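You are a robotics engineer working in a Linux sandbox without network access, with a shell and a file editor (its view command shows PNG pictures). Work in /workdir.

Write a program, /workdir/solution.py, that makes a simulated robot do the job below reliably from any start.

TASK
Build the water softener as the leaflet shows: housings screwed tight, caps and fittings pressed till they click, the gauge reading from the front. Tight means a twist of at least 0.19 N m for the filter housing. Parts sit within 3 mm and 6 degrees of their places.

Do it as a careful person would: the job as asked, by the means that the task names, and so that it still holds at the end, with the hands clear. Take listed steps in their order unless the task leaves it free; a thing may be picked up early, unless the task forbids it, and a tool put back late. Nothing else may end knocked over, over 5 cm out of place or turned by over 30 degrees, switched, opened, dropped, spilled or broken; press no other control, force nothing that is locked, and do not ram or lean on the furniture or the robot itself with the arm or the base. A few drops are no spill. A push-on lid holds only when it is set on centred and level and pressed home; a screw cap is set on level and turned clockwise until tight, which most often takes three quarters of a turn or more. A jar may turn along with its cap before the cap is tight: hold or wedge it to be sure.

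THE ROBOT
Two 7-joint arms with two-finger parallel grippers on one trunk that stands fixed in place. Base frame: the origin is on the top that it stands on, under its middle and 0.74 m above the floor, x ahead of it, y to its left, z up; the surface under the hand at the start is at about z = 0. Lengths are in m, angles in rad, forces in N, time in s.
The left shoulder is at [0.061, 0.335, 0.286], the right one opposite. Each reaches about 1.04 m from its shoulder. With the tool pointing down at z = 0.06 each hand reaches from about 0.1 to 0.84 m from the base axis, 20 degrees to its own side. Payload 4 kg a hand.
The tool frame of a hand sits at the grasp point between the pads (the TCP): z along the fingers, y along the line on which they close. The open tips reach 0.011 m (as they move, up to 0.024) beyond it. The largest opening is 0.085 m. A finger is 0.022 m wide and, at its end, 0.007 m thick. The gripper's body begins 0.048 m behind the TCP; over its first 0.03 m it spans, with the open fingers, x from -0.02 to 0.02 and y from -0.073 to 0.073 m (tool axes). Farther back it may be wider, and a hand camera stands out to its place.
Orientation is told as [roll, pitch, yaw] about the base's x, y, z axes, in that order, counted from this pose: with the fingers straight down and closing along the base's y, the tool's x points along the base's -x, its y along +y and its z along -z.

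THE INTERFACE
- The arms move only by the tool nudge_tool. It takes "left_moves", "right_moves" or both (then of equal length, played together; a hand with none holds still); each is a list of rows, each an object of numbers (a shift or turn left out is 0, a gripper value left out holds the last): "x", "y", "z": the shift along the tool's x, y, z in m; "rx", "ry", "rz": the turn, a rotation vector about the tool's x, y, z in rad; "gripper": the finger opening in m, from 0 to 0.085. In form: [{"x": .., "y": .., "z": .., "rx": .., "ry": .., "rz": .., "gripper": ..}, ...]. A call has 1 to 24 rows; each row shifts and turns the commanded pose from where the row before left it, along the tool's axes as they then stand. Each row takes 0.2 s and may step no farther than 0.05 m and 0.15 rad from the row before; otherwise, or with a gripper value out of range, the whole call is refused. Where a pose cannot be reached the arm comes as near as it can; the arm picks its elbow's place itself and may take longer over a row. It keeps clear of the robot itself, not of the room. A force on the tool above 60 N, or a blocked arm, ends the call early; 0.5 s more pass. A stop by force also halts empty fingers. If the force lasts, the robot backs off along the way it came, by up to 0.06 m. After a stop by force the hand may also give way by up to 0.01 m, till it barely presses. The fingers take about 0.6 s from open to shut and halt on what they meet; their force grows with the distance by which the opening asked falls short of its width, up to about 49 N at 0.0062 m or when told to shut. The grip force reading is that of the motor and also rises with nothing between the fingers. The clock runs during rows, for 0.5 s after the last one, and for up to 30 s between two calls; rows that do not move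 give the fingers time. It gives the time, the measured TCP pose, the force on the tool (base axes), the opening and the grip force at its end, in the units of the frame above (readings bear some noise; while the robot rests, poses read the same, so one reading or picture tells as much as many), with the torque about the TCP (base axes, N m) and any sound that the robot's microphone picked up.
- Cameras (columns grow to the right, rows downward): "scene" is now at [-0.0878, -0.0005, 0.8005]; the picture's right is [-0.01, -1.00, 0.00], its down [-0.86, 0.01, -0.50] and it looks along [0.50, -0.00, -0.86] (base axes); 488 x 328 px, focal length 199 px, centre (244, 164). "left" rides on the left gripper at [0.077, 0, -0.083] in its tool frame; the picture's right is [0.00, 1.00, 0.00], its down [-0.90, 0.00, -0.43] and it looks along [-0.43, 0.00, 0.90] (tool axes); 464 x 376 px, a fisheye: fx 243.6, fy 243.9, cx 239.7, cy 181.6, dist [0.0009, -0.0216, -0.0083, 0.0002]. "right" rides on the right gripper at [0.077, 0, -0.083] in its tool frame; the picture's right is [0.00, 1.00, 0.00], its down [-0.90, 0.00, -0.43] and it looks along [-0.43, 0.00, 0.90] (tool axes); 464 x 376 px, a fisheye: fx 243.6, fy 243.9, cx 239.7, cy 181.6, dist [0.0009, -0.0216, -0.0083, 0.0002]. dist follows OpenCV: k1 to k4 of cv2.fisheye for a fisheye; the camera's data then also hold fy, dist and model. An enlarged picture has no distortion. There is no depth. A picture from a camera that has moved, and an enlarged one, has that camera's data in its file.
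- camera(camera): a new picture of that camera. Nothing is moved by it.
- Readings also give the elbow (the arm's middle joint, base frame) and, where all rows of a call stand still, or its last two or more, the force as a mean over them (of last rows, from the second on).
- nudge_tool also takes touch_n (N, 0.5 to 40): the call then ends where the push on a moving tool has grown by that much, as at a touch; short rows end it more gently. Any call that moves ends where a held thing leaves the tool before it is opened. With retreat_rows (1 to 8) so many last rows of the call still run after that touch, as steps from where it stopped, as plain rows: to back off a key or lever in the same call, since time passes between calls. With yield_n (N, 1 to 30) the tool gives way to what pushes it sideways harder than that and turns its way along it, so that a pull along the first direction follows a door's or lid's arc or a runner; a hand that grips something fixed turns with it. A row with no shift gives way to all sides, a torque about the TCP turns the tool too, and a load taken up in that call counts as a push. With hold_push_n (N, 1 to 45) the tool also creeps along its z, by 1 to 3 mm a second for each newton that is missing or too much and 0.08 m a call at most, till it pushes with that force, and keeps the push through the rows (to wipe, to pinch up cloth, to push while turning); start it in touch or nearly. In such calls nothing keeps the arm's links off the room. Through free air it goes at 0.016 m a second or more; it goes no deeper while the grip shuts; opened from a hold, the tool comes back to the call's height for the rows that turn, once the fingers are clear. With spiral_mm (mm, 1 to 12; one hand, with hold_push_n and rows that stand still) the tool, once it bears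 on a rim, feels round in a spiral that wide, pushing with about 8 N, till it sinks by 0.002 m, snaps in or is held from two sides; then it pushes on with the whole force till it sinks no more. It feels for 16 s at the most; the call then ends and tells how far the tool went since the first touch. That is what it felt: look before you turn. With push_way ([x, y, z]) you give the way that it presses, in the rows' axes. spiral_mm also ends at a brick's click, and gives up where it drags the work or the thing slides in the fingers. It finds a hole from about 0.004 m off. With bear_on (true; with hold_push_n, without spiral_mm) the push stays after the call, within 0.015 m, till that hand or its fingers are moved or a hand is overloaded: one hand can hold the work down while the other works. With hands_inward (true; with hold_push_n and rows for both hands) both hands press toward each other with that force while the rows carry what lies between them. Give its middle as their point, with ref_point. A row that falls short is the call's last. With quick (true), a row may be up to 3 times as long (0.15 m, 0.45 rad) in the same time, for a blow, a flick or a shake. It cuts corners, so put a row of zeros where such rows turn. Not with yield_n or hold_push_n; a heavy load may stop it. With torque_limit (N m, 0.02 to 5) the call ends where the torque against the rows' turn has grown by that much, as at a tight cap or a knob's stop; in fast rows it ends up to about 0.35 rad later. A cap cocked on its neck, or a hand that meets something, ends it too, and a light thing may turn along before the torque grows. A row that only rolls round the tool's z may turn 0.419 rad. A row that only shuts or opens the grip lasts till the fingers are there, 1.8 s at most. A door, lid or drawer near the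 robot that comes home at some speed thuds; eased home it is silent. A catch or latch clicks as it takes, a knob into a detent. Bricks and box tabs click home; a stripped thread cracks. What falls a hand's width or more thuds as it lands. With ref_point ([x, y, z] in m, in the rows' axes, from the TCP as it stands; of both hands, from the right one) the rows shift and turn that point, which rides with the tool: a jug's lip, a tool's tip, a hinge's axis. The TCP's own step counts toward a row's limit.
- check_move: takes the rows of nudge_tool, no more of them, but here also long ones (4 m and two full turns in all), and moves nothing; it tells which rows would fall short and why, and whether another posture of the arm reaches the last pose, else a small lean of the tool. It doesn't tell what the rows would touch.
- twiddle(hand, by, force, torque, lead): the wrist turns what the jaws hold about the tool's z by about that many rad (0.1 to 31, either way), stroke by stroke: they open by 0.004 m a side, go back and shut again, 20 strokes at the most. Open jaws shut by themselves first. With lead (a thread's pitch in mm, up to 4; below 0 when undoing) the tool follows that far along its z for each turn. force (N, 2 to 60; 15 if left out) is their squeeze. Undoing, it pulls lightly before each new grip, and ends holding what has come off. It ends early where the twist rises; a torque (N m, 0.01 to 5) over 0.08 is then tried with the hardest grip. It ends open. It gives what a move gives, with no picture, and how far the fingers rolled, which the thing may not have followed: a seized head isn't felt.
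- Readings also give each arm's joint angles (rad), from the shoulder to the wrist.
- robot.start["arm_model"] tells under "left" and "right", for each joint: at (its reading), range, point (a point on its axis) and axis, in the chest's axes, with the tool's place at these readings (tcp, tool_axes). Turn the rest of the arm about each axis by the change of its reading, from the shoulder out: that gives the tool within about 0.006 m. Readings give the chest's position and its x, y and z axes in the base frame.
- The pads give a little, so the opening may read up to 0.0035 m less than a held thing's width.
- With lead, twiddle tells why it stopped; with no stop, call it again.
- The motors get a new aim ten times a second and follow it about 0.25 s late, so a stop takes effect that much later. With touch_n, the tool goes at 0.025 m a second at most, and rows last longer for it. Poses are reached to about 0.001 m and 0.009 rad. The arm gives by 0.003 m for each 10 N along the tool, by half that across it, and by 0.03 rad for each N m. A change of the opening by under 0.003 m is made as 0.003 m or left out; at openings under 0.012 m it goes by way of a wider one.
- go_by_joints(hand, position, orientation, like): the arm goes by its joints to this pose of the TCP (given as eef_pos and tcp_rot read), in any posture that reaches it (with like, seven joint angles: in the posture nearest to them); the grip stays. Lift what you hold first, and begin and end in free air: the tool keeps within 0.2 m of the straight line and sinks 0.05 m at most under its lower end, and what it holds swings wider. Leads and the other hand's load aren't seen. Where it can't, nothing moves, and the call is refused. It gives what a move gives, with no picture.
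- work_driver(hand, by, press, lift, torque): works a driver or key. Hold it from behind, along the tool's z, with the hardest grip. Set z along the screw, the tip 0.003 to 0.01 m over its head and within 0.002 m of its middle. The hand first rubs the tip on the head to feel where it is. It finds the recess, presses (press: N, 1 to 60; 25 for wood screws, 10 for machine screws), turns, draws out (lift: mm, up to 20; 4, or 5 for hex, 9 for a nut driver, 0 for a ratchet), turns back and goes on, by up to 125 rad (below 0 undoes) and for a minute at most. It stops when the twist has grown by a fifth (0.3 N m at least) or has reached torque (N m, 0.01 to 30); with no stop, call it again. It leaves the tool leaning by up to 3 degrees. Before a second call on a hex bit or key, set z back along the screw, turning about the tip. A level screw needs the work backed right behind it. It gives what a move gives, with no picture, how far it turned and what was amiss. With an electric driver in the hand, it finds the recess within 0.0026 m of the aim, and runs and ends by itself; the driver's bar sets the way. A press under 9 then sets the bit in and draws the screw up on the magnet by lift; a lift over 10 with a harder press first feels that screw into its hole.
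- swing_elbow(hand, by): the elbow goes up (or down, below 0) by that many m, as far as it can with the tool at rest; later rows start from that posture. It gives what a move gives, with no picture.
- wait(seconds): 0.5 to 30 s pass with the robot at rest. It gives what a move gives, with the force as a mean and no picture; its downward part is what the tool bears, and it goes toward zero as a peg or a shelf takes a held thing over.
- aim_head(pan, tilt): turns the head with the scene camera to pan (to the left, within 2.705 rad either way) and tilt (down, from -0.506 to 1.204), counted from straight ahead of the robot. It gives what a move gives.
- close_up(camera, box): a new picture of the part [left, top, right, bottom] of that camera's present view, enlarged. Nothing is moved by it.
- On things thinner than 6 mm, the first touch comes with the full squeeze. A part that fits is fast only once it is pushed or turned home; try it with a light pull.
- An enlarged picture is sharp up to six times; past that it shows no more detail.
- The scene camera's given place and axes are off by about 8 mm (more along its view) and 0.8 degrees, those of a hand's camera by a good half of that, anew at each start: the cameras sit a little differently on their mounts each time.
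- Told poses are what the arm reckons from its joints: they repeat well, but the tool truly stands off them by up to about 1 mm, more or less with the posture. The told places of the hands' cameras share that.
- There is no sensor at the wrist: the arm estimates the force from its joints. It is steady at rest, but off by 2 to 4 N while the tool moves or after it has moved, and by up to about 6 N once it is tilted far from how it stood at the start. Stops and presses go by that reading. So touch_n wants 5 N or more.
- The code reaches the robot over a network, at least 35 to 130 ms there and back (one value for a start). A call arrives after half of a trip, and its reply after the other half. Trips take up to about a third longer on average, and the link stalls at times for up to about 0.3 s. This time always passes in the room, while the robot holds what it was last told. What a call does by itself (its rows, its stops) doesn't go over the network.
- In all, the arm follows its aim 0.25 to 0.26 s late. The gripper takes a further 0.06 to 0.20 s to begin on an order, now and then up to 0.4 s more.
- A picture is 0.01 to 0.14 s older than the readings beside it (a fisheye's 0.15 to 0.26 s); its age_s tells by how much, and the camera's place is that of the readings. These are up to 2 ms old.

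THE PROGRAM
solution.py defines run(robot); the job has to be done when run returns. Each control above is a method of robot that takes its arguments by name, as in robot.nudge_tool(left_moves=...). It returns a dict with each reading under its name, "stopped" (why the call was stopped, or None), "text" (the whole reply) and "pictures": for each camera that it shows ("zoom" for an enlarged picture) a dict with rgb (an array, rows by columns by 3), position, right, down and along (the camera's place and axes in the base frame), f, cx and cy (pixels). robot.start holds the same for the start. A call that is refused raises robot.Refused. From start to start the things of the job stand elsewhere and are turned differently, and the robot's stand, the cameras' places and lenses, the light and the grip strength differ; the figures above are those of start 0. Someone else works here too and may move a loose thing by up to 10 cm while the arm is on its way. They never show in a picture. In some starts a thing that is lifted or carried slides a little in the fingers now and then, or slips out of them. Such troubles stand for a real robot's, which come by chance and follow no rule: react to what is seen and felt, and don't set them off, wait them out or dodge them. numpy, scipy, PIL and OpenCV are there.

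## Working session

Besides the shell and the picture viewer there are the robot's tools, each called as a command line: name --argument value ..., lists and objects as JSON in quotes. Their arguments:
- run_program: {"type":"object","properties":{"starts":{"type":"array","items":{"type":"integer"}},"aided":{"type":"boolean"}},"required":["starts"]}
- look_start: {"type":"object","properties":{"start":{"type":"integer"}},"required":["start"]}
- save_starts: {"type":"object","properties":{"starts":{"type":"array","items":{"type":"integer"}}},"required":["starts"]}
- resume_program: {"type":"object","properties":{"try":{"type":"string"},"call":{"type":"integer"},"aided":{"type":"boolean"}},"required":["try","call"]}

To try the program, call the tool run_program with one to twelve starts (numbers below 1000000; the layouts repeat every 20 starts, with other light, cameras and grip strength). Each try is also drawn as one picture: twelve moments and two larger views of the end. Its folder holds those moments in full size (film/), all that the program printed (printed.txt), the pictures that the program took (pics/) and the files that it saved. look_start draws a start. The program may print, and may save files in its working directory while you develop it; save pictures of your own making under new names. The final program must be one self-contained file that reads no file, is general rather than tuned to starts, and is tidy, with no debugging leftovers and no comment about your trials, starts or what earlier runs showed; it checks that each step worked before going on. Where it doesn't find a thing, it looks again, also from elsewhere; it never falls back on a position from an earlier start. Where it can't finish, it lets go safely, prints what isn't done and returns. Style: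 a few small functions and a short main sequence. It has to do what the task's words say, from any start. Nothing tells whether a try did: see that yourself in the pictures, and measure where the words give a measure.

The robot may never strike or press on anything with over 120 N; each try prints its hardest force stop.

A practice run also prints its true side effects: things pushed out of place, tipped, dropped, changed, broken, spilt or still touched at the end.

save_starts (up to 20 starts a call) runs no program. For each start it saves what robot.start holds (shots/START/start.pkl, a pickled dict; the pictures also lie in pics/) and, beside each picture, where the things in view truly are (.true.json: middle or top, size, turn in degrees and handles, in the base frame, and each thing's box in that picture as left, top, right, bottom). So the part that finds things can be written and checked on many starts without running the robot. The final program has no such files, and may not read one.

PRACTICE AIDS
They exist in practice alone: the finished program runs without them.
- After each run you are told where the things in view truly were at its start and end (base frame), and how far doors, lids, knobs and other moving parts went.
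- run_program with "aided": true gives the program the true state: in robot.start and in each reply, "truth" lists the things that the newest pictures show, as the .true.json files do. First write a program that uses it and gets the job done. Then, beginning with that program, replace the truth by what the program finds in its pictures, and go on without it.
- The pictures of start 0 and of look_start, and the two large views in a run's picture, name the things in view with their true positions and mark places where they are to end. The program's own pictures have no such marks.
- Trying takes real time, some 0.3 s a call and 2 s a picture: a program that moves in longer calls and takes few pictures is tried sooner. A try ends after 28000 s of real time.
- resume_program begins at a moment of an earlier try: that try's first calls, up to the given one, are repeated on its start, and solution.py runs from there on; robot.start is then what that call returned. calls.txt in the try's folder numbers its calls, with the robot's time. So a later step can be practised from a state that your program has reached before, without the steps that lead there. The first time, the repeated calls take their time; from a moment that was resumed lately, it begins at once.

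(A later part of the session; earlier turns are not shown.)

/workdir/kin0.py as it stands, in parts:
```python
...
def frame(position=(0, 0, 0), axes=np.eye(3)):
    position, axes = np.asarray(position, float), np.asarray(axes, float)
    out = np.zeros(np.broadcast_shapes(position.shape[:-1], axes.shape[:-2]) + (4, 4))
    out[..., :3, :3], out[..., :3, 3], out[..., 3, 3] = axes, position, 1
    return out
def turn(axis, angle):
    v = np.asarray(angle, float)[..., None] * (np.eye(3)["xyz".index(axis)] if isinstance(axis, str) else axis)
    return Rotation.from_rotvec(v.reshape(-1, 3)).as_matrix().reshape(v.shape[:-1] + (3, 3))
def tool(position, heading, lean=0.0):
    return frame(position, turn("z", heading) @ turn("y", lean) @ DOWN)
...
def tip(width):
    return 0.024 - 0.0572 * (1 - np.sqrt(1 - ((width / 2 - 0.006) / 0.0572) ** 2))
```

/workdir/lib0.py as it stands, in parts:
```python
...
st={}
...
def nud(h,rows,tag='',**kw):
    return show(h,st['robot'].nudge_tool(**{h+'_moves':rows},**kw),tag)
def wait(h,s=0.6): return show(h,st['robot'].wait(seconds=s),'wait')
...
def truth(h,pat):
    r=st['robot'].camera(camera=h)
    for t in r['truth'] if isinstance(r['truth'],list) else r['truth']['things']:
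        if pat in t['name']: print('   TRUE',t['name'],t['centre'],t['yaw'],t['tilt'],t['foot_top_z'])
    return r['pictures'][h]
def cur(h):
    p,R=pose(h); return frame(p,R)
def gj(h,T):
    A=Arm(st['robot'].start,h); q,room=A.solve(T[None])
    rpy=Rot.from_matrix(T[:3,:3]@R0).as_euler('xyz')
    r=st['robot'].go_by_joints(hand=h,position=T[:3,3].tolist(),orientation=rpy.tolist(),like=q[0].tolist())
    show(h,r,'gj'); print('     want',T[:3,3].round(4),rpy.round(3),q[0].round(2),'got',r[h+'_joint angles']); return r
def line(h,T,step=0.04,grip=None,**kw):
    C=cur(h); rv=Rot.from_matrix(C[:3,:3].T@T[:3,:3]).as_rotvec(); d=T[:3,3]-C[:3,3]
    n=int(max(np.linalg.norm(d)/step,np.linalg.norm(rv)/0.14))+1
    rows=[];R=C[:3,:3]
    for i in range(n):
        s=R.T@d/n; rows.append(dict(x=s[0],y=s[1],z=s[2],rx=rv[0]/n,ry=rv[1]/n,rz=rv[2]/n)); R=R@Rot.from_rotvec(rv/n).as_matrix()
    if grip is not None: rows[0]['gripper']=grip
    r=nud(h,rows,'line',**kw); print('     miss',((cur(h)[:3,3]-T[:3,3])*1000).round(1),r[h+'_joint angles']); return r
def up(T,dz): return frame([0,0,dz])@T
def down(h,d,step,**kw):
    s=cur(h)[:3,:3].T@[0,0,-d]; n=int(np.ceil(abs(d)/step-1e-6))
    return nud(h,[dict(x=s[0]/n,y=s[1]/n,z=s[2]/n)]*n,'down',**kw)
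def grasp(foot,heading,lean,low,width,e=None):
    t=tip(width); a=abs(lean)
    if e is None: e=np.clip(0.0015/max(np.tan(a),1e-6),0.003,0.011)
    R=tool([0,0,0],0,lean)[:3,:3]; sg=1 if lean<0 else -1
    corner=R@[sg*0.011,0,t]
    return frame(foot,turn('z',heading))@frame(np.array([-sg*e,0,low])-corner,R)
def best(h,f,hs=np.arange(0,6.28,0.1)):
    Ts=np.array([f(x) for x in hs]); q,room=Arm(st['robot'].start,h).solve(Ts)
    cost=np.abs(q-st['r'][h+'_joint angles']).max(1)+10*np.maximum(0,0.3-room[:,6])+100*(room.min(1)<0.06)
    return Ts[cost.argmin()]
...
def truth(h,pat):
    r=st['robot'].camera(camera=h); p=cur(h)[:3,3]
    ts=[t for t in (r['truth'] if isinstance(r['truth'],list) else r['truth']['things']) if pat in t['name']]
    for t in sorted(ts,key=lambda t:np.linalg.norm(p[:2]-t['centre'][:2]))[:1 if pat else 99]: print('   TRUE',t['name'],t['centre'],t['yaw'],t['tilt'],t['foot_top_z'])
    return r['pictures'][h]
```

```bash
cd /workdir; tail -3 runs/009_start1/calls.txt; cat >> lib0.py <<'EOF'
def lying_grasp(centre,axis_yaw,lean,low,width,half,depth=0.007):
    """part frame (z = axis toward the top, horizontal), tool lean in the part frame"""
    a=np.array([np.cos(axis_yaw),np.sin(axis_yaw),0]); 
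    part=frame(np.array(centre)-half*a,turn('z',axis_yaw+np.pi)@turn('y',-np.pi/2))
    R=tool([0,0,0],0,lean)[:3,:3]; t=tip(width); corners=np.array([R@[s*0.011,0,t] for s in (-1,1)])
    G=frame([-depth-corners[:,0].min(),0,low-corners[:,2].min()],R)
    return part,G
EOF
cat kin0.py lib0.py > solution.py; cat >> solution.py <<'EOF'
def run(robot):
    st['r']=robot.start; st['robot']=robot
    st['r']=robot.wait(seconds=0.5)
    h='right'
    line(h,tool([0.3732,0.2397,0.141],-2.76)); line(h,tool([0.3732,0.2397,0.141],-2.76))
    for i in range(2): nud(h,[dict(rz=0.03)],'free'); 
    nud(h,[dict(gripper=0.0)],'grip')
    for i in range(8): nud(h,[dict(rz=0.03),{},{}],'turn'); truth(h,'housing') if i%4==3 else 0
    truth(h,'base')
    nud(h,[dict(gripper=0.085)],'open'); line(h,up(cur(h),0.09))
    print('ROLL',st['r'][h+'_joint angles']); nud(h,[dict(rz=-0.4)]*6); print(st['r'][h+'_joint angles'])
    # nipple: green, axis toward the barbs at 39 deg
    part,G=lying_grasp([0.227,0.043,0.0085],np.radians(39),1.05,0.003,0.017,0.0215)
    T=part@G; print(T.round(3))
    gj(h,up(T,0.1)); line(h,up(T,0.02),grip=0.04); c=truth(h,'outlet'); line(h,T)
    nud(h,[dict(gripper=0.012)],'grip'); line(h,up(T,0.08)); truth(h,'outlet')
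    P=best(h,lambda a:frame([0.22,0.05,0],turn('z',a))@G,np.arange(1.4,2.4,0.1))
    gj(h,up(P,0.06)); truth(h,'outlet'); line(h,up(P,0.006)); down(h,0.012,0.002,touch_n=6); truth(h,'outlet')
    nud(h,[dict(gripper=0.04)],'open'); line(h,up(P,0.07)); truth(h,'outlet')
    G=grasp([0.22,0.05,0],0,0,0.013,0.017)
    gj(h,up(G,0.07)); r=robot.camera(camera=h); t=[t for t in r['truth'] if 'outlet' in t['name']][0]
    G=grasp([*t['centre'][:2],0],0,0,0.013,0.017); line(h,up(G,0.02)); line(h,G); nud(h,[dict(gripper=0.0)],'grip'); line(h,up(G,0.09))
    P=grasp([0.302,0.035,0.043],0,0,0.013,0.017)
    gj(h,up(P,0.03)); line(h,up(P,0.004)); truth(h,'outlet')
    down(h,0.016,0.002,touch_n=6); truth(h,'outlet')
    down(h,0.018,0.001,touch_n=40); truth(h,'outlet')
    nud(h,[dict(gripper=0.04)],'open'); line(h,up(P,0.1)); truth(h,'outlet')
    for name,xy,w,pin in (('gauge',[0.328,-0.267],0.032,[0.302,0.19]),('knob',[0.362,-0.323],0.026,[0.302,0.11])):
        G=grasp([*xy,0.004],0.05,0,0.006,w); line(h,up(cur(h),0.03),grip=0.055)
        gj(h,up(G,0.13)); line(h,up(G,0.03)); truth(h,name); line(h,G); nud(h,[dict(gripper=0.0)],'grip'); line(h,up(G,0.13))
        P=grasp([*pin,0.043],0,0,0.006,w)
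        gj(h,up(P,0.08)); line(h,up(P,0.004)); truth(h,name)
        down(h,0.016,0.002,touch_n=6); truth(h,name)
        down(h,0.018,0.001,touch_n=40); truth(h,name)
        nud(h,[dict(gripper=0.055)],'open'); line(h,up(P,0.1)); truth(h,name)
EOF
```

```text
71 150.6 s nudge_tool
72 151.5 s nudge_tool
73 151.7 s camera
```

resume_program --try "runs/009_start1" --call 65 --aided true

```text
start 1: the program crashed; ended at 141 s after 28 calls; force stops 0; side effects: ws out is still touched; picture: runs/010_start1/film.png
truly, at the start (base frame, m): softener base middle [0.345, 0.15, 0.043], turned -90.0 degrees; sealing ring middle [0.265, 0.415, 0.009], turned -90.0 degrees; sediment cartridge middle [0.395, 0.415, 0.041], turned -90.0 degrees; sealing ring middle [0.265, 0.49, 0.009], turned -90.0 degrees; resin cartridge middle [0.395, 0.49, 0.041], turned -90.0 degrees; sealing ring middle [0.265, 0.565, 0.009], turned -90.0 degrees; carbon cartridge middle [0.395, 0.565, 0.041], turned -90.0 degrees; cartridge cap middle [0.327, 0.415, 0.011], turned -90.0 degrees; filter housing middle [0.412, -0.162, 0.06], turned -87.0 degrees; cartridge cap middle [0.327, 0.49, 0.011], turned -90.0 degrees; filter housing middle [0.428, -0.253, 0.06], turned -87.0 degrees; cartridge cap middle [0.327, 0.565, 0.011], turned -90.0 degrees; filter housing middle [0.509, -0.181, 0.06], turned -87.0 degrees; inlet nipple middle [0.161, -0.01, 0.009], turned 118.0 degrees; outlet nipple middle [0.227, 0.043, 0.009], turned 39.0 degrees; pressure gauge middle [0.328, -0.267, 0.015], turned -87.0 degrees
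truly, at the end (base frame, m): softener base middle [0.345, 0.15, 0.043], turned -90.0 degrees; sealing ring middle [0.374, 0.24, 0.051], turned -148.0 degrees; sediment cartridge middle [0.373, 0.239, 0.092], turned -148.0 degrees; sealing ring middle [0.265, 0.49, 0.009], turned -90.0 degrees; resin cartridge middle [0.395, 0.49, 0.041], turned -90.0 degrees; sealing ring middle [0.265, 0.565, 0.009], turned -90.0 degrees; carbon cartridge middle [0.395, 0.565, 0.041], turned -90.0 degrees; filter housing middle [0.373, 0.24, 0.094], turned -33.0 degrees; cartridge cap middle [0.327, 0.49, 0.011], turned -90.0 degrees; filter housing middle [0.428, -0.253, 0.06], turned -87.0 degrees; cartridge cap middle [0.327, 0.565, 0.011], turned -90.0 degrees; filter housing middle [0.509, -0.181, 0.06], turned -87.0 degrees; inlet nipple middle [0.161, -0.01, 0.009], turned 118.0 degrees; outlet nipple middle [0.227, 0.042, 0.088], turned 112.0 degrees; pressure gauge middle [0.328, -0.267, 0.015], turned -87.0 degrees; blending knob middle [0.362, -0.323, 0.014], turned -87.0 degrees
0851 0.0 |  {}
line 127.6 [0.3733, 0.2394, 0.2318] [-0.002, 0.0, -3.054] F [-1.5, 1.5, -0.4] M [-0.39, -0.42, 0.07] w 0.0851 0.1 |  {}
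     miss [-0.3 -0.1  0.6] [1.166, 0.927, 0.349, 0.654, -0.278, 1.59, -0.871]
ROLL [1.166, 0.927, 0.349, 0.654, -0.278, 1.59, -0.871]
 130.3 [0.3734, 0.2401, 0.2316] [0.002, -0.002, -0.653] F [-2.1, 1.5, -0.8] M [-0.41, -0.33, 0.09] w 0.0851 0.1 |  {}
[0.908, 0.984, -0.614, 0.623, 0.503, 1.621, 1.239]
[[ 0.674  0.629 -0.387  0.229]
 [ 0.546 -0.777 -0.313  0.045]
 [-0.498  0.    -0.867  0.028]
 [ 0.     0.     0.     1.   ]]
gj 135.5 [0.2292, 0.0447, 0.1277] [0.002, -0.517, -2.464] F [-1.4, 3.5, 0.2] M [-0.53, -0.37, 0.14] w 0.0851 0.0 |  {}
     want [0.2293 0.0449 0.1277] [ 0.    -0.521 -2.461] [ 1.02  0.79 -0.    1.41 -0.17  1.44 -0.28] got [1.0, 0.791, -0.035, 1.414, -0.147, 1.431, -0.295]
line 136.9 [0.2285, 0.0445, 0.0478] [0.003, -0.524, -2.463] F [-2.3, 1.8, 0.4] M [-0.36, -0.43, 0.03] w 0.0405 0.1 |  {}
     miss [-0.8 -0.4  0.1] [1.014, 0.918, -0.012, 1.452, -0.164, 1.272, -0.257]
   TRUE outlet nipple [0.227, 0.043, 0.009] 39.0 90 [0.0, 0.017]
line 137.8 [0.2296, 0.0456, 0.0279] [-0.007, -0.52, -2.457] F [-1.9, 2.8, 0.0] M [-0.32, -0.37, 0.34] w 0.0405 0.1 |  {}
     miss [0.3 0.7 0.2] [1.007, 0.953, -0.017, 1.456, -0.166, 1.232, -0.243]
grip 139.5 [0.2296, 0.0456, 0.028] [-0.007, -0.52, -2.457] F [-2.0, 2.8, 0.1] M [-0.32, -0.38, 0.34] w 0.0167 25.7 |  {}
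line 140.7 [0.2295, 0.0443, 0.1073] [0.003, -0.522, -2.461] F [-1.1, 0.7, 0.4] M [-0.15, -0.29, 0.11] w 0.0167 26.0 |  {}
     miss [ 0.2 -0.6 -0.4] [1.009, 0.824, -0.021, 1.422, -0.154, 1.395, -0.279]
   TRUE outlet nipple [0.227, 0.042, 0.088] 111.0 90 [0.079, 0.096]
Traceback (most recent call last):
  File "solution.py", line 146, in run
    gj(h,up(P,0.06)); truth(h,'outlet'); line(h,up(P,0.006)); down(h,0.012,0.002,touch_n=6); truth(h,'outlet')
    ~~^^^^^^^^^^^^^^
  File "solution.py", line 92, in gj
    r=st['robot'].go_by_joints(hand=h,position=T[:3,3].tolist(),orientation=rpy.tolist(),like=q[0].tolist())
Refused: it found no way there; nothing moved
```

```bash
cd /workdir; cat $(ls -d runs/* | tail -1)/printed.txt | grep -v '^     want\|^left_\|^chest\|^head\|^     miss\|^line\|^gj' | cut -c1-320
```

```text
free 113.2 [0.3736, 0.2398, 0.1413] [-0.002, -0.004, -2.784] F [-1.4, 1.4, -0.1] M [-0.24, -0.44, 0.01] w 0.0715 0.0 |  {}
free 114.0 [0.3734, 0.2399, 0.1414] [-0.002, -0.002, -2.817] F [-1.7, 1.7, 0.2] M [-0.37, -0.39, 0.05] w 0.0715 0.1 |  {}
grip 115.6 [0.3736, 0.2396, 0.1414] [0.0, -0.002, -2.817] F [-1.7, 1.7, 0.0] M [-0.26, -0.46, 0.14] w 0.0576 44.0 |  {}
turn 116.8 [0.3736, 0.2396, 0.1414] [0.0, -0.002, -2.847] F [-1.9, 1.5, 0.0] M [-0.42, -0.43, 0.24] w 0.0576 43.5 |  {}
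turn 118.0 [0.3736, 0.2396, 0.1414] [0.0, -0.002, -2.872] F [-1.8, 1.1, 0.1] M [-0.16, -0.25, 0.22] w 0.0576 43.5 |  {}
turn 119.2 [0.3736, 0.2395, 0.1414] [0.0, -0.002, -2.904] F [-2.2, 1.1, 0.6] M [-0.19, -0.39, 0.05] w 0.0576 43.3 |  {}
turn 120.3 [0.3736, 0.2395, 0.1413] [0.0, -0.002, -2.934] F [-2.5, 0.4, 0.3] M [-0.38, -0.5, 0.08] w 0.0576 43.7 |  {}
   TRUE filter housing [0.373, 0.24, 0.094] -27.0 0 [0.038, 0.149]
turn 121.6 [0.3736, 0.2395, 0.1413] [0.0, -0.002, -2.963] F [-2.8, 0.0, 0.3] M [-0.16, -0.63, 0.14] w 0.0576 43.4 |  {}
turn 122.8 [0.3736, 0.2395, 0.1413] [0.0, -0.002, -2.993] F [-2.5, -0.1, 0.5] M [-0.12, -0.44, 0.15] w 0.0576 43.6 |  {}
turn 123.9 [0.3736, 0.2395, 0.1413] [0.0, -0.002, -3.025] F [-2.3, -0.3, 0.5] M [-0.12, -0.42, 0.1] w 0.0576 43.8 |  {}
turn 125.1 [0.3736, 0.2395, 0.1413] [0.0, -0.002, -3.054] F [-2.1, -0.1, 0.9] M [-0.09, -0.38, 0.08] w 0.0576 43.7 |  {}
   TRUE filter housing [0.373, 0.24, 0.094] -33.0 0 [0.038, 0.149]
   TRUE softener base [0.345, 0.15, 0.043] -90.0 0 [0.0, 0.086]
open 126.4 [0.3736, 0.2395, 0.1412] [0.0, -0.002, -3.054] F [-2.1, -0.1, 0.8] M [-0.08, -0.38, 0.06] w 0.0851 0.0 |  {}
ROLL [1.166, 0.927, 0.349, 0.654, -0.278, 1.59, -0.871]
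 130.3 [0.3734, 0.2401, 0.2316] [0.002, -0.002, -0.653] F [-2.1, 1.5, -0.8] M [-0.41, -0.33, 0.09] w 0.0851 0.1 |  {}
[0.908, 0.984, -0.614, 0.623, 0.503, 1.621, 1.239]
[[ 0.674  0.629 -0.387  0.229]
 [ 0.546 -0.777 -0.313  0.045]
 [-0.498  0.    -0.867  0.028]
 [ 0.     0.     0.     1.   ]]
   TRUE outlet nipple [0.227, 0.043, 0.009] 39.0 90 [0.0, 0.017]
grip 139.5 [0.2296, 0.0456, 0.028] [-0.007, -0.52, -2.457] F [-2.0, 2.8, 0.1] M [-0.32, -0.38, 0.34] w 0.0167 25.7 |  {}
   TRUE outlet nipple [0.227, 0.042, 0.088] 111.0 90 [0.079, 0.096]
Traceback (most recent call last):
  File "solution.py", line 146, in run
    gj(h,up(P,0.06)); truth(h,'outlet'); line(h,up(P,0.006)); down(h,0.012,0.002,touch_n=6); truth(h,'outlet')
    ~~^^^^^^^^^^^^^^
  File "solution.py", line 92, in gj
    r=st['robot'].go_by_joints(hand=h,position=T[:3,3].tolist(),orientation=rpy.tolist(),like=q[0].tolist())
Refused: it found no way there; nothing moved
```

```bash
cd /workdir && ls && cat kin0.py && cat lib0.py && cat vis0.py && cat mont.py
```

```text
kin0.py
lib0.py
mont.py
pics
runs
shots
solution.py
start0
tmp
vis0.py
import numpy as np
from scipy.spatial.transform import Rotation
DOWN = np.diag([-1.0, 1.0, -1.0])
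def frame(position=(0, 0, 0), axes=np.eye(3)):
    position, axes = np.asarray(position, float), np.asarray(axes, float)
    out = np.zeros(np.broadcast_shapes(position.shape[:-1], axes.shape[:-2]) + (4, 4))
    out[..., :3, :3], out[..., :3, 3], out[..., 3, 3] = axes, position, 1
    return out
def turn(axis, angle):
    v = np.asarray(angle, float)[..., None] * (np.eye(3)["xyz".index(axis)] if isinstance(axis, str) else axis)
    return Rotation.from_rotvec(v.reshape(-1, 3)).as_matrix().reshape(v.shape[:-1] + (3, 3))
def tool(position, heading, lean=0.0):
    return frame(position, turn("z", heading) @ turn("y", lean) @ DOWN)
class Arm:
    def __init__(self, start, side):
        model, chest = start["arm_model"][side], np.array(start["chest position"])
        self.at, self.limit = np.array(model["at"]), np.array(model["range"])
        self.points, self.axes = model["point"] + chest, [a / np.linalg.norm(a) for a in np.array(model["axis"])]
        self.tool = frame(model["tcp"] + chest, np.transpose(model["tool_axes"]))
        self.upright, points, axes = (x[0] for x in self.forward(np.zeros((1, 7))))
        self.shoulder = np.r_[points[0, :2], points[1, 2]]
        self.lengths = np.diff(np.r_[points[1::2, 2], self.upright[2, 3]])
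        self.sense = np.round(axes[:, 1] + axes[:, 2])
    def forward(self, q):
        link, points, axes = frame(np.zeros((len(q), 3))), [], []
        for j, (point, axis) in enumerate(zip(self.points, self.axes)):
            points.append(link[:, :3, :3] @ point + link[:, :3, 3])
            axes.append(link[:, :3, :3] @ axis)
            spin = turn(axis, q[:, j] - self.at[j])
            link = link @ frame(point - spin @ point, spin)
        return link @ self.tool, np.stack(points, 1), np.stack(axes, 1)
    def solve(self, goals):
        upper, fore, hand = self.lengths
        x, y, z = (goals[:, :3, 3] - hand * goals[:, :3, 2] - self.shoulder).T
        elbow = np.arccos(np.clip((x * x + y * y + z * z - upper ** 2 - fore ** 2) / (2 * upper * fore), -1, 1))
        swing = np.arctan2(y, x)
        lift = np.arctan2(np.hypot(x, y), z) - np.arctan2(fore * np.sin(elbow), upper + fore * np.cos(elbow))
        m = (turn("z", swing) @ turn("y", lift + elbow)).transpose(0, 2, 1) @ goals[:, :3, :3] @ self.upright[:3, :3].T
        wrist = np.arctan2(m[:, 1, 2], m[:, 0, 2]), np.arccos(np.clip(m[:, 2, 2], -1, 1)), np.arctan2(m[:, 2, 1], -m[:, 2, 0])
        q = np.column_stack([swing, lift, 0 * x, elbow, *wrist]) * self.sense
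        return q, np.minimum(q - self.limit[:, 0], self.limit[:, 1] - q)
def tip(width):
    return 0.024 - 0.0572 * (1 - np.sqrt(1 - ((width / 2 - 0.006) / 0.0572) ** 2))
import numpy as np, pickle, cv2
from scipy.spatial.transform import Rotation as Rot
R0=np.diag([-1.,1,-1])
st={}
def pose(h):
    r=st['r']; return np.array(r[h+'_eef_pos']), Rot.from_euler('xyz',r[h+'_tcp_rot']).as_matrix()@R0
def go(h,p,rpy,grip=None,**kw):
    robot=st['robot']
    p0,Ra=pose(h); Rb=Rot.from_euler('xyz',rpy).as_matrix()@R0
    rv=Rot.from_matrix(Ra.T@Rb).as_rotvec(); d=np.array(p)-p0
    n=int(max(np.linalg.norm(d)/0.04,np.linalg.norm(rv)/0.14))+1
    rows=[];R=Ra
    for i in range(n):
        s=R.T@d/n; rows.append(dict(x=s[0],y=s[1],z=s[2],rx=rv[0]/n,ry=rv[1]/n,rz=rv[2]/n)); R=R@Rot.from_rotvec(rv/n).as_matrix()
    if grip is not None: rows[0]['gripper']=grip
    st['r']=r=robot.nudge_tool(**{h+'_moves':rows},**kw); print(r['time'],r[h+'_eef_pos'],r[h+'_tcp_rot'],r['stopped'])
    return r
def project(c,P):
    d=np.asarray(P,float)-c['position']; x,y,z=d@c['right'],d@c['down'],d@c['along']
    if c.get('model')=='fisheye':
        r=np.hypot(x,y); t=np.arctan2(r,z); k=c['dist']; td=t*(1+k[0]*t**2+k[1]*t**4+k[2]*t**6+k[3]*t**8)
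        return np.array([c['cx']+c['f']*x/r*td, c['cy']+c['fy']*y/r*td])
    return np.array([c['cx']+c['f']*x/z,c['cy']+c['f']*y/z])
def zoom(h,c,P,half):
    u,v=project(c,P); H,W=c['rgb'].shape[:2]
    box=[int(max(0,u-half)),int(max(0,v-half)),int(min(W,u+half)),int(min(H,v+half))]
    try: return st['robot'].close_up(camera=h,box=box)
    except Exception as e: print(e,box)
SKIP=('left_','right_','chest','head','time','truth','pictures','text','stopped','left joints','right joints')
def show(h,r,tag=''):
    st['r']=r
    print(tag,r['time'],r[h+'_eef_pos'],r[h+'_tcp_rot'],'F',r[h+'_ft_force'],'M',r[h+'_moment'],'w',r[h+'_gripper_width'],r[h+'_grip_force'],'|',(r['stopped'] or '').replace('the force on the tool changed by as much as was asked; the commanded pose now lies on the row\'s line, as far along as the tool got','TOUCH'),{k:v for k,v in r.items() if not k.startswith(SKIP)})
    return r
def nud(h,rows,tag='',**kw):
    return show(h,st['robot'].nudge_tool(**{h+'_moves':rows},**kw),tag)
def wait(h,s=0.6): return show(h,st['robot'].wait(seconds=s),'wait')
def fine(h,p,rpy):
    go(h,p,rpy); st['r']=st['robot'].wait(seconds=0.8); go(h,p,rpy); wait(h)
def truth(h,pat):
    r=st['robot'].camera(camera=h)
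    for t in r['truth'] if isinstance(r['truth'],list) else r['truth']['things']:
        if pat in t['name']: print('   TRUE',t['name'],t['centre'],t['yaw'],t['tilt'],t['foot_top_z'])
    return r['pictures'][h]
def cur(h):
    p,R=pose(h); return frame(p,R)
def gj(h,T):
    A=Arm(st['robot'].start,h); q,room=A.solve(T[None])
    rpy=Rot.from_matrix(T[:3,:3]@R0).as_euler('xyz')
    r=st['robot'].go_by_joints(hand=h,position=T[:3,3].tolist(),orientation=rpy.tolist(),like=q[0].tolist())
    show(h,r,'gj'); print('     want',T[:3,3].round(4),rpy.round(3),q[0].round(2),'got',r[h+'_joint angles']); return r
def line(h,T,step=0.04,grip=None,**kw):
    C=cur(h); rv=Rot.from_matrix(C[:3,:3].T@T[:3,:3]).as_rotvec(); d=T[:3,3]-C[:3,3]
    n=int(max(np.linalg.norm(d)/step,np.linalg.norm(rv)/0.14))+1
    rows=[];R=C[:3,:3]
    for i in range(n):
        s=R.T@d/n; rows.append(dict(x=s[0],y=s[1],z=s[2],rx=rv[0]/n,ry=rv[1]/n,rz=rv[2]/n)); R=R@Rot.from_rotvec(rv/n).as_matrix()
    if grip is not None: rows[0]['gripper']=grip
    r=nud(h,rows,'line',**kw); print('     miss',((cur(h)[:3,3]-T[:3,3])*1000).round(1),r[h+'_joint angles']); return r
def up(T,dz): return frame([0,0,dz])@T
def down(h,d,step,**kw):
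    s=cur(h)[:3,:3].T@[0,0,-d]; n=int(np.ceil(abs(d)/step-1e-6))
    return nud(h,[dict(x=s[0]/n,y=s[1]/n,z=s[2]/n)]*n,'down',**kw)
def grasp(foot,heading,lean,low,width,e=None):
    t=tip(width); a=abs(lean)
    if e is None: e=np.clip(0.0015/max(np.tan(a),1e-6),0.003,0.011)
    R=tool([0,0,0],0,lean)[:3,:3]; sg=1 if lean<0 else -1
    corner=R@[sg*0.011,0,t]
    return frame(foot,turn('z',heading))@frame(np.array([-sg*e,0,low])-corner,R)
def best(h,f,hs=np.arange(0,6.28,0.1)):
    Ts=np.array([f(x) for x in hs]); q,room=Arm(st['robot'].start,h).solve(Ts)
    cost=np.abs(q-st['r'][h+'_joint angles']).max(1)+10*np.maximum(0,0.3-room[:,6])+100*(room.min(1)<0.06)
    return Ts[cost.argmin()]
_old=truth
def truth(h,pat):
    r=st['robot'].camera(camera=h); p=cur(h)[:3,3]
    ts=[t for t in (r['truth'] if isinstance(r['truth'],list) else r['truth']['things']) if pat in t['name']]
    for t in sorted(ts,key=lambda t:np.linalg.norm(p[:2]-t['centre'][:2]))[:1 if pat else 99]: print('   TRUE',t['name'],t['centre'],t['yaw'],t['tilt'],t['foot_top_z'])
    return r['pictures'][h]
def lying_grasp(centre,axis_yaw,lean,low,width,half,depth=0.007):
    """part frame (z = axis toward the top, horizontal), tool lean in the part frame"""
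    a=np.array([np.cos(axis_yaw),np.sin(axis_yaw),0]); 
    part=frame(np.array(centre)-half*a,turn('z',axis_yaw+np.pi)@turn('y',-np.pi/2))
    R=tool([0,0,0],0,lean)[:3,:3]; t=tip(width); corners=np.array([R@[s*0.011,0,t] for s in (-1,1)])
    G=frame([-depth-corners[:,0].min(),0,low-corners[:,2].min()],R)
    return part,G
import numpy as np, cv2, json, glob
from scipy.spatial.transform import Rotation as Rot
from scipy.optimize import least_squares
from scipy.ndimage import map_coordinates
def load(f):
    c=json.load(open(f.replace('.png','.json')))
    c['rgb']=cv2.imread(f)[:,:,::-1].copy()
    for k in ('position','right','down','along','dist'):
        if k in c: c[k]=np.array(c[k])
    c['name']=f
    return c
def campose(c,m):
    A=np.column_stack([c['right'],c['down'],c['along']])
    return c['position']+A@m[:3], A@Rot.from_rotvec(m[3:6]).as_matrix()
def project(c,m,P,off=0.5):
    p,A=campose(c,m); d=(np.asarray(P,float)-p)@A; x,y,z=d[...,0],d[...,1],d[...,2]
    if c.get('model')=='fisheye':
        r=np.hypot(x,y)+1e-12; t=np.arctan2(r,z); k=c['dist']; td=t*(1+k[0]*t**2+k[1]*t**4+k[2]*t**6+k[3]*t**8)
        return np.stack([c['cx']+c['f']*x/r*td, c['cy']+c['fy']*y/r*td],-1)-off
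    return np.stack([c['cx']+c['f']*x/z,c['cy']+c['f']*y/z],-1)-0.5
def backproject(c,m,uv,z):
    p,A=campose(c,m); uv=np.asarray(uv,float)+0.5
    d=np.stack([(uv[...,0]-c['cx'])/c['f'],(uv[...,1]-c['cy'])/c['f'],np.ones(uv.shape[:-1])],-1)@A.T
    return p+d*((z-p[2])/d[...,2])[...,None]
def solid(*rims,n=60):
    a=np.linspace(0,2*np.pi,n,endpoint=False)
    return np.concatenate([np.column_stack([r*np.cos(a),r*np.sin(a),np.full(n,z)]) for z,r in rims])
def contour(P,eye,m=60):
    """weights (i,j,t) of m points along the silhouette of convex cloud P"""
    w=P.mean(0)-eye; w/=np.linalg.norm(w); a=np.cross(w,[0.3,0.9,0.1]); a/=np.linalg.norm(a); b=np.cross(w,a)
    d=P-eye; q=np.column_stack([d@a,d@b])/(d@w)[:,None]
    h=cv2.convexHull((q*1000).astype(np.float32),returnPoints=False).ravel(); h=np.r_[h,h[0]]
    s=np.r_[0,np.cumsum(np.linalg.norm(np.diff(q[h],axis=0),axis=1))]
    t=np.interp(np.linspace(0,s[-1],m,endpoint=False),s,np.arange(len(h))); i=t.astype(int)
    return h[i],h[i+1],(t-i)[:,None]
def normals(uv):
    t=np.roll(uv,-1,0)-np.roll(uv,1,0); n=np.column_stack([t[:,1],-t[:,0]]); n/=np.linalg.norm(n,axis=1)[:,None]+1e-9
    return n*np.sign(np.sum(n*(uv-uv.mean(0))))
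def edges(F,uv,n,L):
    s=np.arange(-L-2,L+2.01,0.5); p=uv[:,None]+n[:,None]*s[None,:,None]
    v=map_coordinates(F,[p[...,1],p[...,0]],order=1,cval=np.nan)
    g=np.nan_to_num(v[:,:-4]-v[:,4:],nan=-1); g=g[:,1:-1]*2+g[:,:-2]+g[:,2:]; s=s[3:-3]
    k=np.clip(g.argmax(1),1,g.shape[1]-2); r=np.arange(len(k)); a,b,c=g[r,k-1],g[r,k],g[r,k+1]
    return s[k]+0.5*np.clip(0.5*(a-c)/(a-2*b+c-1e-9),-1,1), b/4
def draw(c,uvs,scale=1):
    im=cv2.resize(c['rgb'][:,:,::-1],None,fx=scale,fy=scale,interpolation=cv2.INTER_CUBIC)
    for uv in uvs:
        for u,v in uv: cv2.circle(im,(int(((u+.5)*scale-.5)*16),int(((v+.5)*scale-.5)*16)),12,(255,0,255),-1,cv2.LINE_AA,4)
    return im
def tile(ims,cols):
    h=max(i.shape[0] for i in ims);w=max(i.shape[1] for i in ims); W=np.zeros((h*((len(ims)+cols-1)//cols),w*cols,3),np.uint8)
    for k,i in enumerate(ims): W[(k//cols)*h:(k//cols)*h+i.shape[0],(k%cols)*w:(k%cols)*w+i.shape[1]]=i
    return W
import sys,glob
from PIL import Image, ImageDraw
def mont(fs,out,cols=4,scale=1):
    ims=[Image.open(f).convert('RGB') for f in fs]
    w=int(max(i.size[0] for i in ims)*scale);h=int(max(i.size[1] for i in ims)*scale)
    W=Image.new('RGB',(w*min(cols,len(ims)),h*((len(ims)+cols-1)//cols)))
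    for i,(f,im) in enumerate(zip(fs,ims)):
        if scale!=1: im=im.resize((int(im.size[0]*scale),int(im.size[1]*scale)),Image.LANCZOS)
        d=ImageDraw.Draw(im); d.text((3,3),'/'.join(f.split('/')[-3::2])[-34:],fill=(255,0,255))
        W.paste(im,((i%cols)*w,(i//cols)*h))
    W.save(out)
if __name__=='__main__':
    mont(sys.argv[4:],sys.argv[1],int(sys.argv[2]),float(sys.argv[3]))
```

```bash
cd /workdir && cat tmp/meas2.py; ls tmp runs shots shots/1 shots/1/pics; cat solution.py | tail -60
```

```text
import sys; sys.path.insert(0,'/workdir')
from vis0 import *
np.set_printoptions(precision=2,suppress=True,linewidth=150)
fs=sorted(glob.glob('runs/005_start1/pics/*zoom.png')); V=[load(f) for f in fs]
for v in V:
    f=cv2.GaussianBlur(v['rgb'].astype(np.float32),(0,0),1); v['brass']=(f[...,0]-f[...,2])/(f[...,0]+f[...,2]+10); v['dark']=-np.log(f.mean(2)+5)
names='bx by byaw top sx sy sz sr px pz1 pr1 pz2 pr2 oy bz br postr px2'.split()
g0=dict(bx=0.345,by=0.15,byaw=0,top=0.034,sx=0.115,sy=-0.043,sz=0.043,sr=0.0135,px=0.04,pz1=0.044,pr1=0.004,pz2=0.044,pr2=0.006,oy=0.027,bz=0.044,br=0.023,postr=0.006,px2=0.04)
x=np.r_[np.load('tmp/m1.npy')[:6],[g0[n] for n in names]]
def shapes(x):
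    g=dict(zip(names,x[6:])); ch=0.001
    sock=solid((g['top'],g['sr']),(g['sz']-0.0005,g['sr']),(g['sz'],g['sr']-0.0005))
    boss=solid((g['top']+0.002,g['br']),(g['bz'],g['br']))
    post=solid((g['bz'],g['postr']),(0.086-0.0015,g['postr']),(0.086,g['postr']-0.0015))
    S=[[sock+[g['sx'],g['sy'],0]],[solid((g['top'],g['pr1']),(g['pz1']-ch,g['pr1']),(g['pz1'],g['pr1']-ch))+[g['px'],g['sy'],0]],
       [solid((g['top'],g['pr2']),(g['pz2']-ch,g['pr2']),(g['pz2'],g['pr2']-ch))+[-g['px2'],g['sy'],0]],[sock+[-g['sx'],g['sy'],0]]]
    S+=[[boss+[dx,g['oy'],0],post+[dx,g['oy'],0]] for dx in (0,0.09,-0.09)]
    R=Rot.from_euler('z',g['byaw']-np.pi/2).as_matrix()
    return [[p@R.T+[g['bx'],g['by'],0] for p in s] for s in S]
for L in (12,10,6,4,3,3):
    S=shapes(x); obs=[]
    for i,v in enumerate(V):
        for k,P in enumerate(S[i%7]):
            a,b,t=contour(P,campose(v,x[:6])[0]); uv=project(v,x[:6],P[a]*(1-t)+P[b]*t); n=normals(uv)
            if i%7<4: e,w=edges(v['brass'],uv,n,L); ok=w>0.04
            else:
                e,w=edges(v['dark'],uv,n,L); 
                if k==1:
                    e2,w2=edges(-v['dark'],uv,n,L); e=np.where(w2>w,e2,e); w=np.maximum(w,w2)
                ok=w>0.04
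            obs.append((i,k,a[ok],b[ok],t[ok],(uv+n*e[:,None])[ok],n[ok]))
    def res(x):
        S=shapes(x); out=[[(x[6+5]+0.043)*1e5]]
        for i,k,a,b,t,q,n in obs:
            P=S[i%7][k]; out.append(np.sum((project(V[i],x[:6],P[a]*(1-t)+P[b]*t)-q)*n,1))
        return np.concatenate(out)
    s=least_squares(res,x,loss='cauchy',f_scale=1.0,x_scale=1e-3); x=s.x
    print(L,np.median(np.abs(s.fun)),x[:3]*1000,np.degrees(x[3:6])); print({n:round(float(v*1000),2) for n,v in zip(names,x[6:])})
S=shapes(x); ims=[]
for i,v in enumerate(V):
    uvs=[]
    for P in S[i%7]:
        a,b,t=contour(P,campose(v,x[:6])[0]); uvs.append(project(v,x[:6],P[a]*(1-t)+P[b]*t))
    ims.append(draw(v,uvs)[60:400,60:400])
cv2.imwrite('tmp/c.png',tile(ims[7:28:1][::1][:14],5)); np.save('tmp/m2.npy',x)
runs:
002_start1
003_start1
004_start1
005_start1
006_start1
007_start1
008_start1
009_start1
010_start1

shots:
0
1
10
11
12
13
14
15
16
17
18
19
2
3
4
5
6
7
8
9

shots/1:
pics
start.pkl

shots/1/pics:
000_left.json
000_left.png
000_left.true.json
000_right.json
000_right.png
000_right.true.json
000_scene.json
000_scene.png
000_scene.true.json

tmp:
a.png
b.png
c.png
m0.png
m1.npy
m1.png
m2.npy
meas1.py
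meas2.py
t.py
    s=cur(h)[:3,:3].T@[0,0,-d]; n=int(np.ceil(abs(d)/step-1e-6))
    return nud(h,[dict(x=s[0]/n,y=s[1]/n,z=s[2]/n)]*n,'down',**kw)
def grasp(foot,heading,lean,low,width,e=None):
    t=tip(width); a=abs(lean)
    if e is None: e=np.clip(0.0015/max(np.tan(a),1e-6),0.003,0.011)
    R=tool([0,0,0],0,lean)[:3,:3]; sg=1 if lean<0 else -1
    corner=R@[sg*0.011,0,t]
    return frame(foot,turn('z',heading))@frame(np.array([-sg*e,0,low])-corner,R)
def best(h,f,hs=np.arange(0,6.28,0.1)):
    Ts=np.array([f(x) for x in hs]); q,room=Arm(st['robot'].start,h).solve(Ts)
    cost=np.abs(q-st['r'][h+'_joint angles']).max(1)+10*np.maximum(0,0.3-room[:,6])+100*(room.min(1)<0.06)
    return Ts[cost.argmin()]
_old=truth
def truth(h,pat):
    r=st['robot'].camera(camera=h); p=cur(h)[:3,3]
    ts=[t for t in (r['truth'] if isinstance(r['truth'],list) else r['truth']['things']) if pat in t['name']]
    for t in sorted(ts,key=lambda t:np.linalg.norm(p[:2]-t['centre'][:2]))[:1 if pat else 99]: print('   TRUE',t['name'],t['centre'],t['yaw'],t['tilt'],t['foot_top_z'])
    return r['pictures'][h]
def lying_grasp(centre,axis_yaw,lean,low,width,half,depth=0.007):
    """part frame (z = axis toward the top, horizontal), tool lean in the part frame"""
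    a=np.array([np.cos(axis_yaw),np.sin(axis_yaw),0]); 
    part=frame(np.array(centre)-half*a,turn('z',axis_yaw+np.pi)@turn('y',-np.pi/2))
    R=tool([0,0,0],0,lean)[:3,:3]; t=tip(width); corners=np.array([R@[s*0.011,0,t] for s in (-1,1)])
    G=frame([-depth-corners[:,0].min(),0,low-corners[:,2].min()],R)
    return part,G
def run(robot):
    st['r']=robot.start; st['robot']=robot
    st['r']=robot.wait(seconds=0.5)
    h='right'
    line(h,tool([0.3732,0.2397,0.141],-2.76)); line(h,tool([0.3732,0.2397,0.141],-2.76))
    for i in range(2): nud(h,[dict(rz=0.03)],'free'); 
    nud(h,[dict(gripper=0.0)],'grip')
    for i in range(8): nud(h,[dict(rz=0.03),{},{}],'turn'); truth(h,'housing') if i%4==3 else 0
    truth(h,'base')
    nud(h,[dict(gripper=0.085)],'open'); line(h,up(cur(h),0.09))
    print('ROLL',st['r'][h+'_joint angles']); nud(h,[dict(rz=-0.4)]*6); print(st['r'][h+'_joint angles'])
    # nipple: green, axis toward the barbs at 39 deg
    part,G=lying_grasp([0.227,0.043,0.0085],np.radians(39),1.05,0.003,0.017,0.0215)
    T=part@G; print(T.round(3))
    gj(h,up(T,0.1)); line(h,up(T,0.02),grip=0.04); c=truth(h,'outlet'); line(h,T)
    nud(h,[dict(gripper=0.012)],'grip'); line(h,up(T,0.08)); truth(h,'outlet')
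    P=best(h,lambda a:frame([0.22,0.05,0],turn('z',a))@G,np.arange(1.4,2.4,0.1))
    gj(h,up(P,0.06)); truth(h,'outlet'); line(h,up(P,0.006)); down(h,0.012,0.002,touch_n=6); truth(h,'outlet')
    nud(h,[dict(gripper=0.04)],'open'); line(h,up(P,0.07)); truth(h,'outlet')
    G=grasp([0.22,0.05,0],0,0,0.013,0.017)
    gj(h,up(G,0.07)); r=robot.camera(camera=h); t=[t for t in r['truth'] if 'outlet' in t['name']][0]
    G=grasp([*t['centre'][:2],0],0,0,0.013,0.017); line(h,up(G,0.02)); line(h,G); nud(h,[dict(gripper=0.0)],'grip'); line(h,up(G,0.09))
    P=grasp([0.302,0.035,0.043],0,0,0.013,0.017)
    gj(h,up(P,0.03)); line(h,up(P,0.004)); truth(h,'outlet')
    down(h,0.016,0.002,touch_n=6); truth(h,'outlet')
    down(h,0.018,0.001,touch_n=40); truth(h,'outlet')
    nud(h,[dict(gripper=0.04)],'open'); line(h,up(P,0.1)); truth(h,'outlet')
    for name,xy,w,pin in (('gauge',[0.328,-0.267],0.032,[0.302,0.19]),('knob',[0.362,-0.323],0.026,[0.302,0.11])):
        G=grasp([*xy,0.004],0.05,0,0.006,w); line(h,up(cur(h),0.03),grip=0.055)
        gj(h,up(G,0.13)); line(h,up(G,0.03)); truth(h,name); line(h,G); nud(h,[dict(gripper=0.0)],'grip'); line(h,up(G,0.13))
        P=grasp([*pin,0.043],0,0,0.006,w)
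        gj(h,up(P,0.08)); line(h,up(P,0.004)); truth(h,name)
        down(h,0.016,0.002,touch_n=6); truth(h,name)
        down(h,0.018,0.001,touch_n=40); truth(h,name)
        nud(h,[dict(gripper=0.055)],'open'); line(h,up(P,0.1)); truth(h,name)
```

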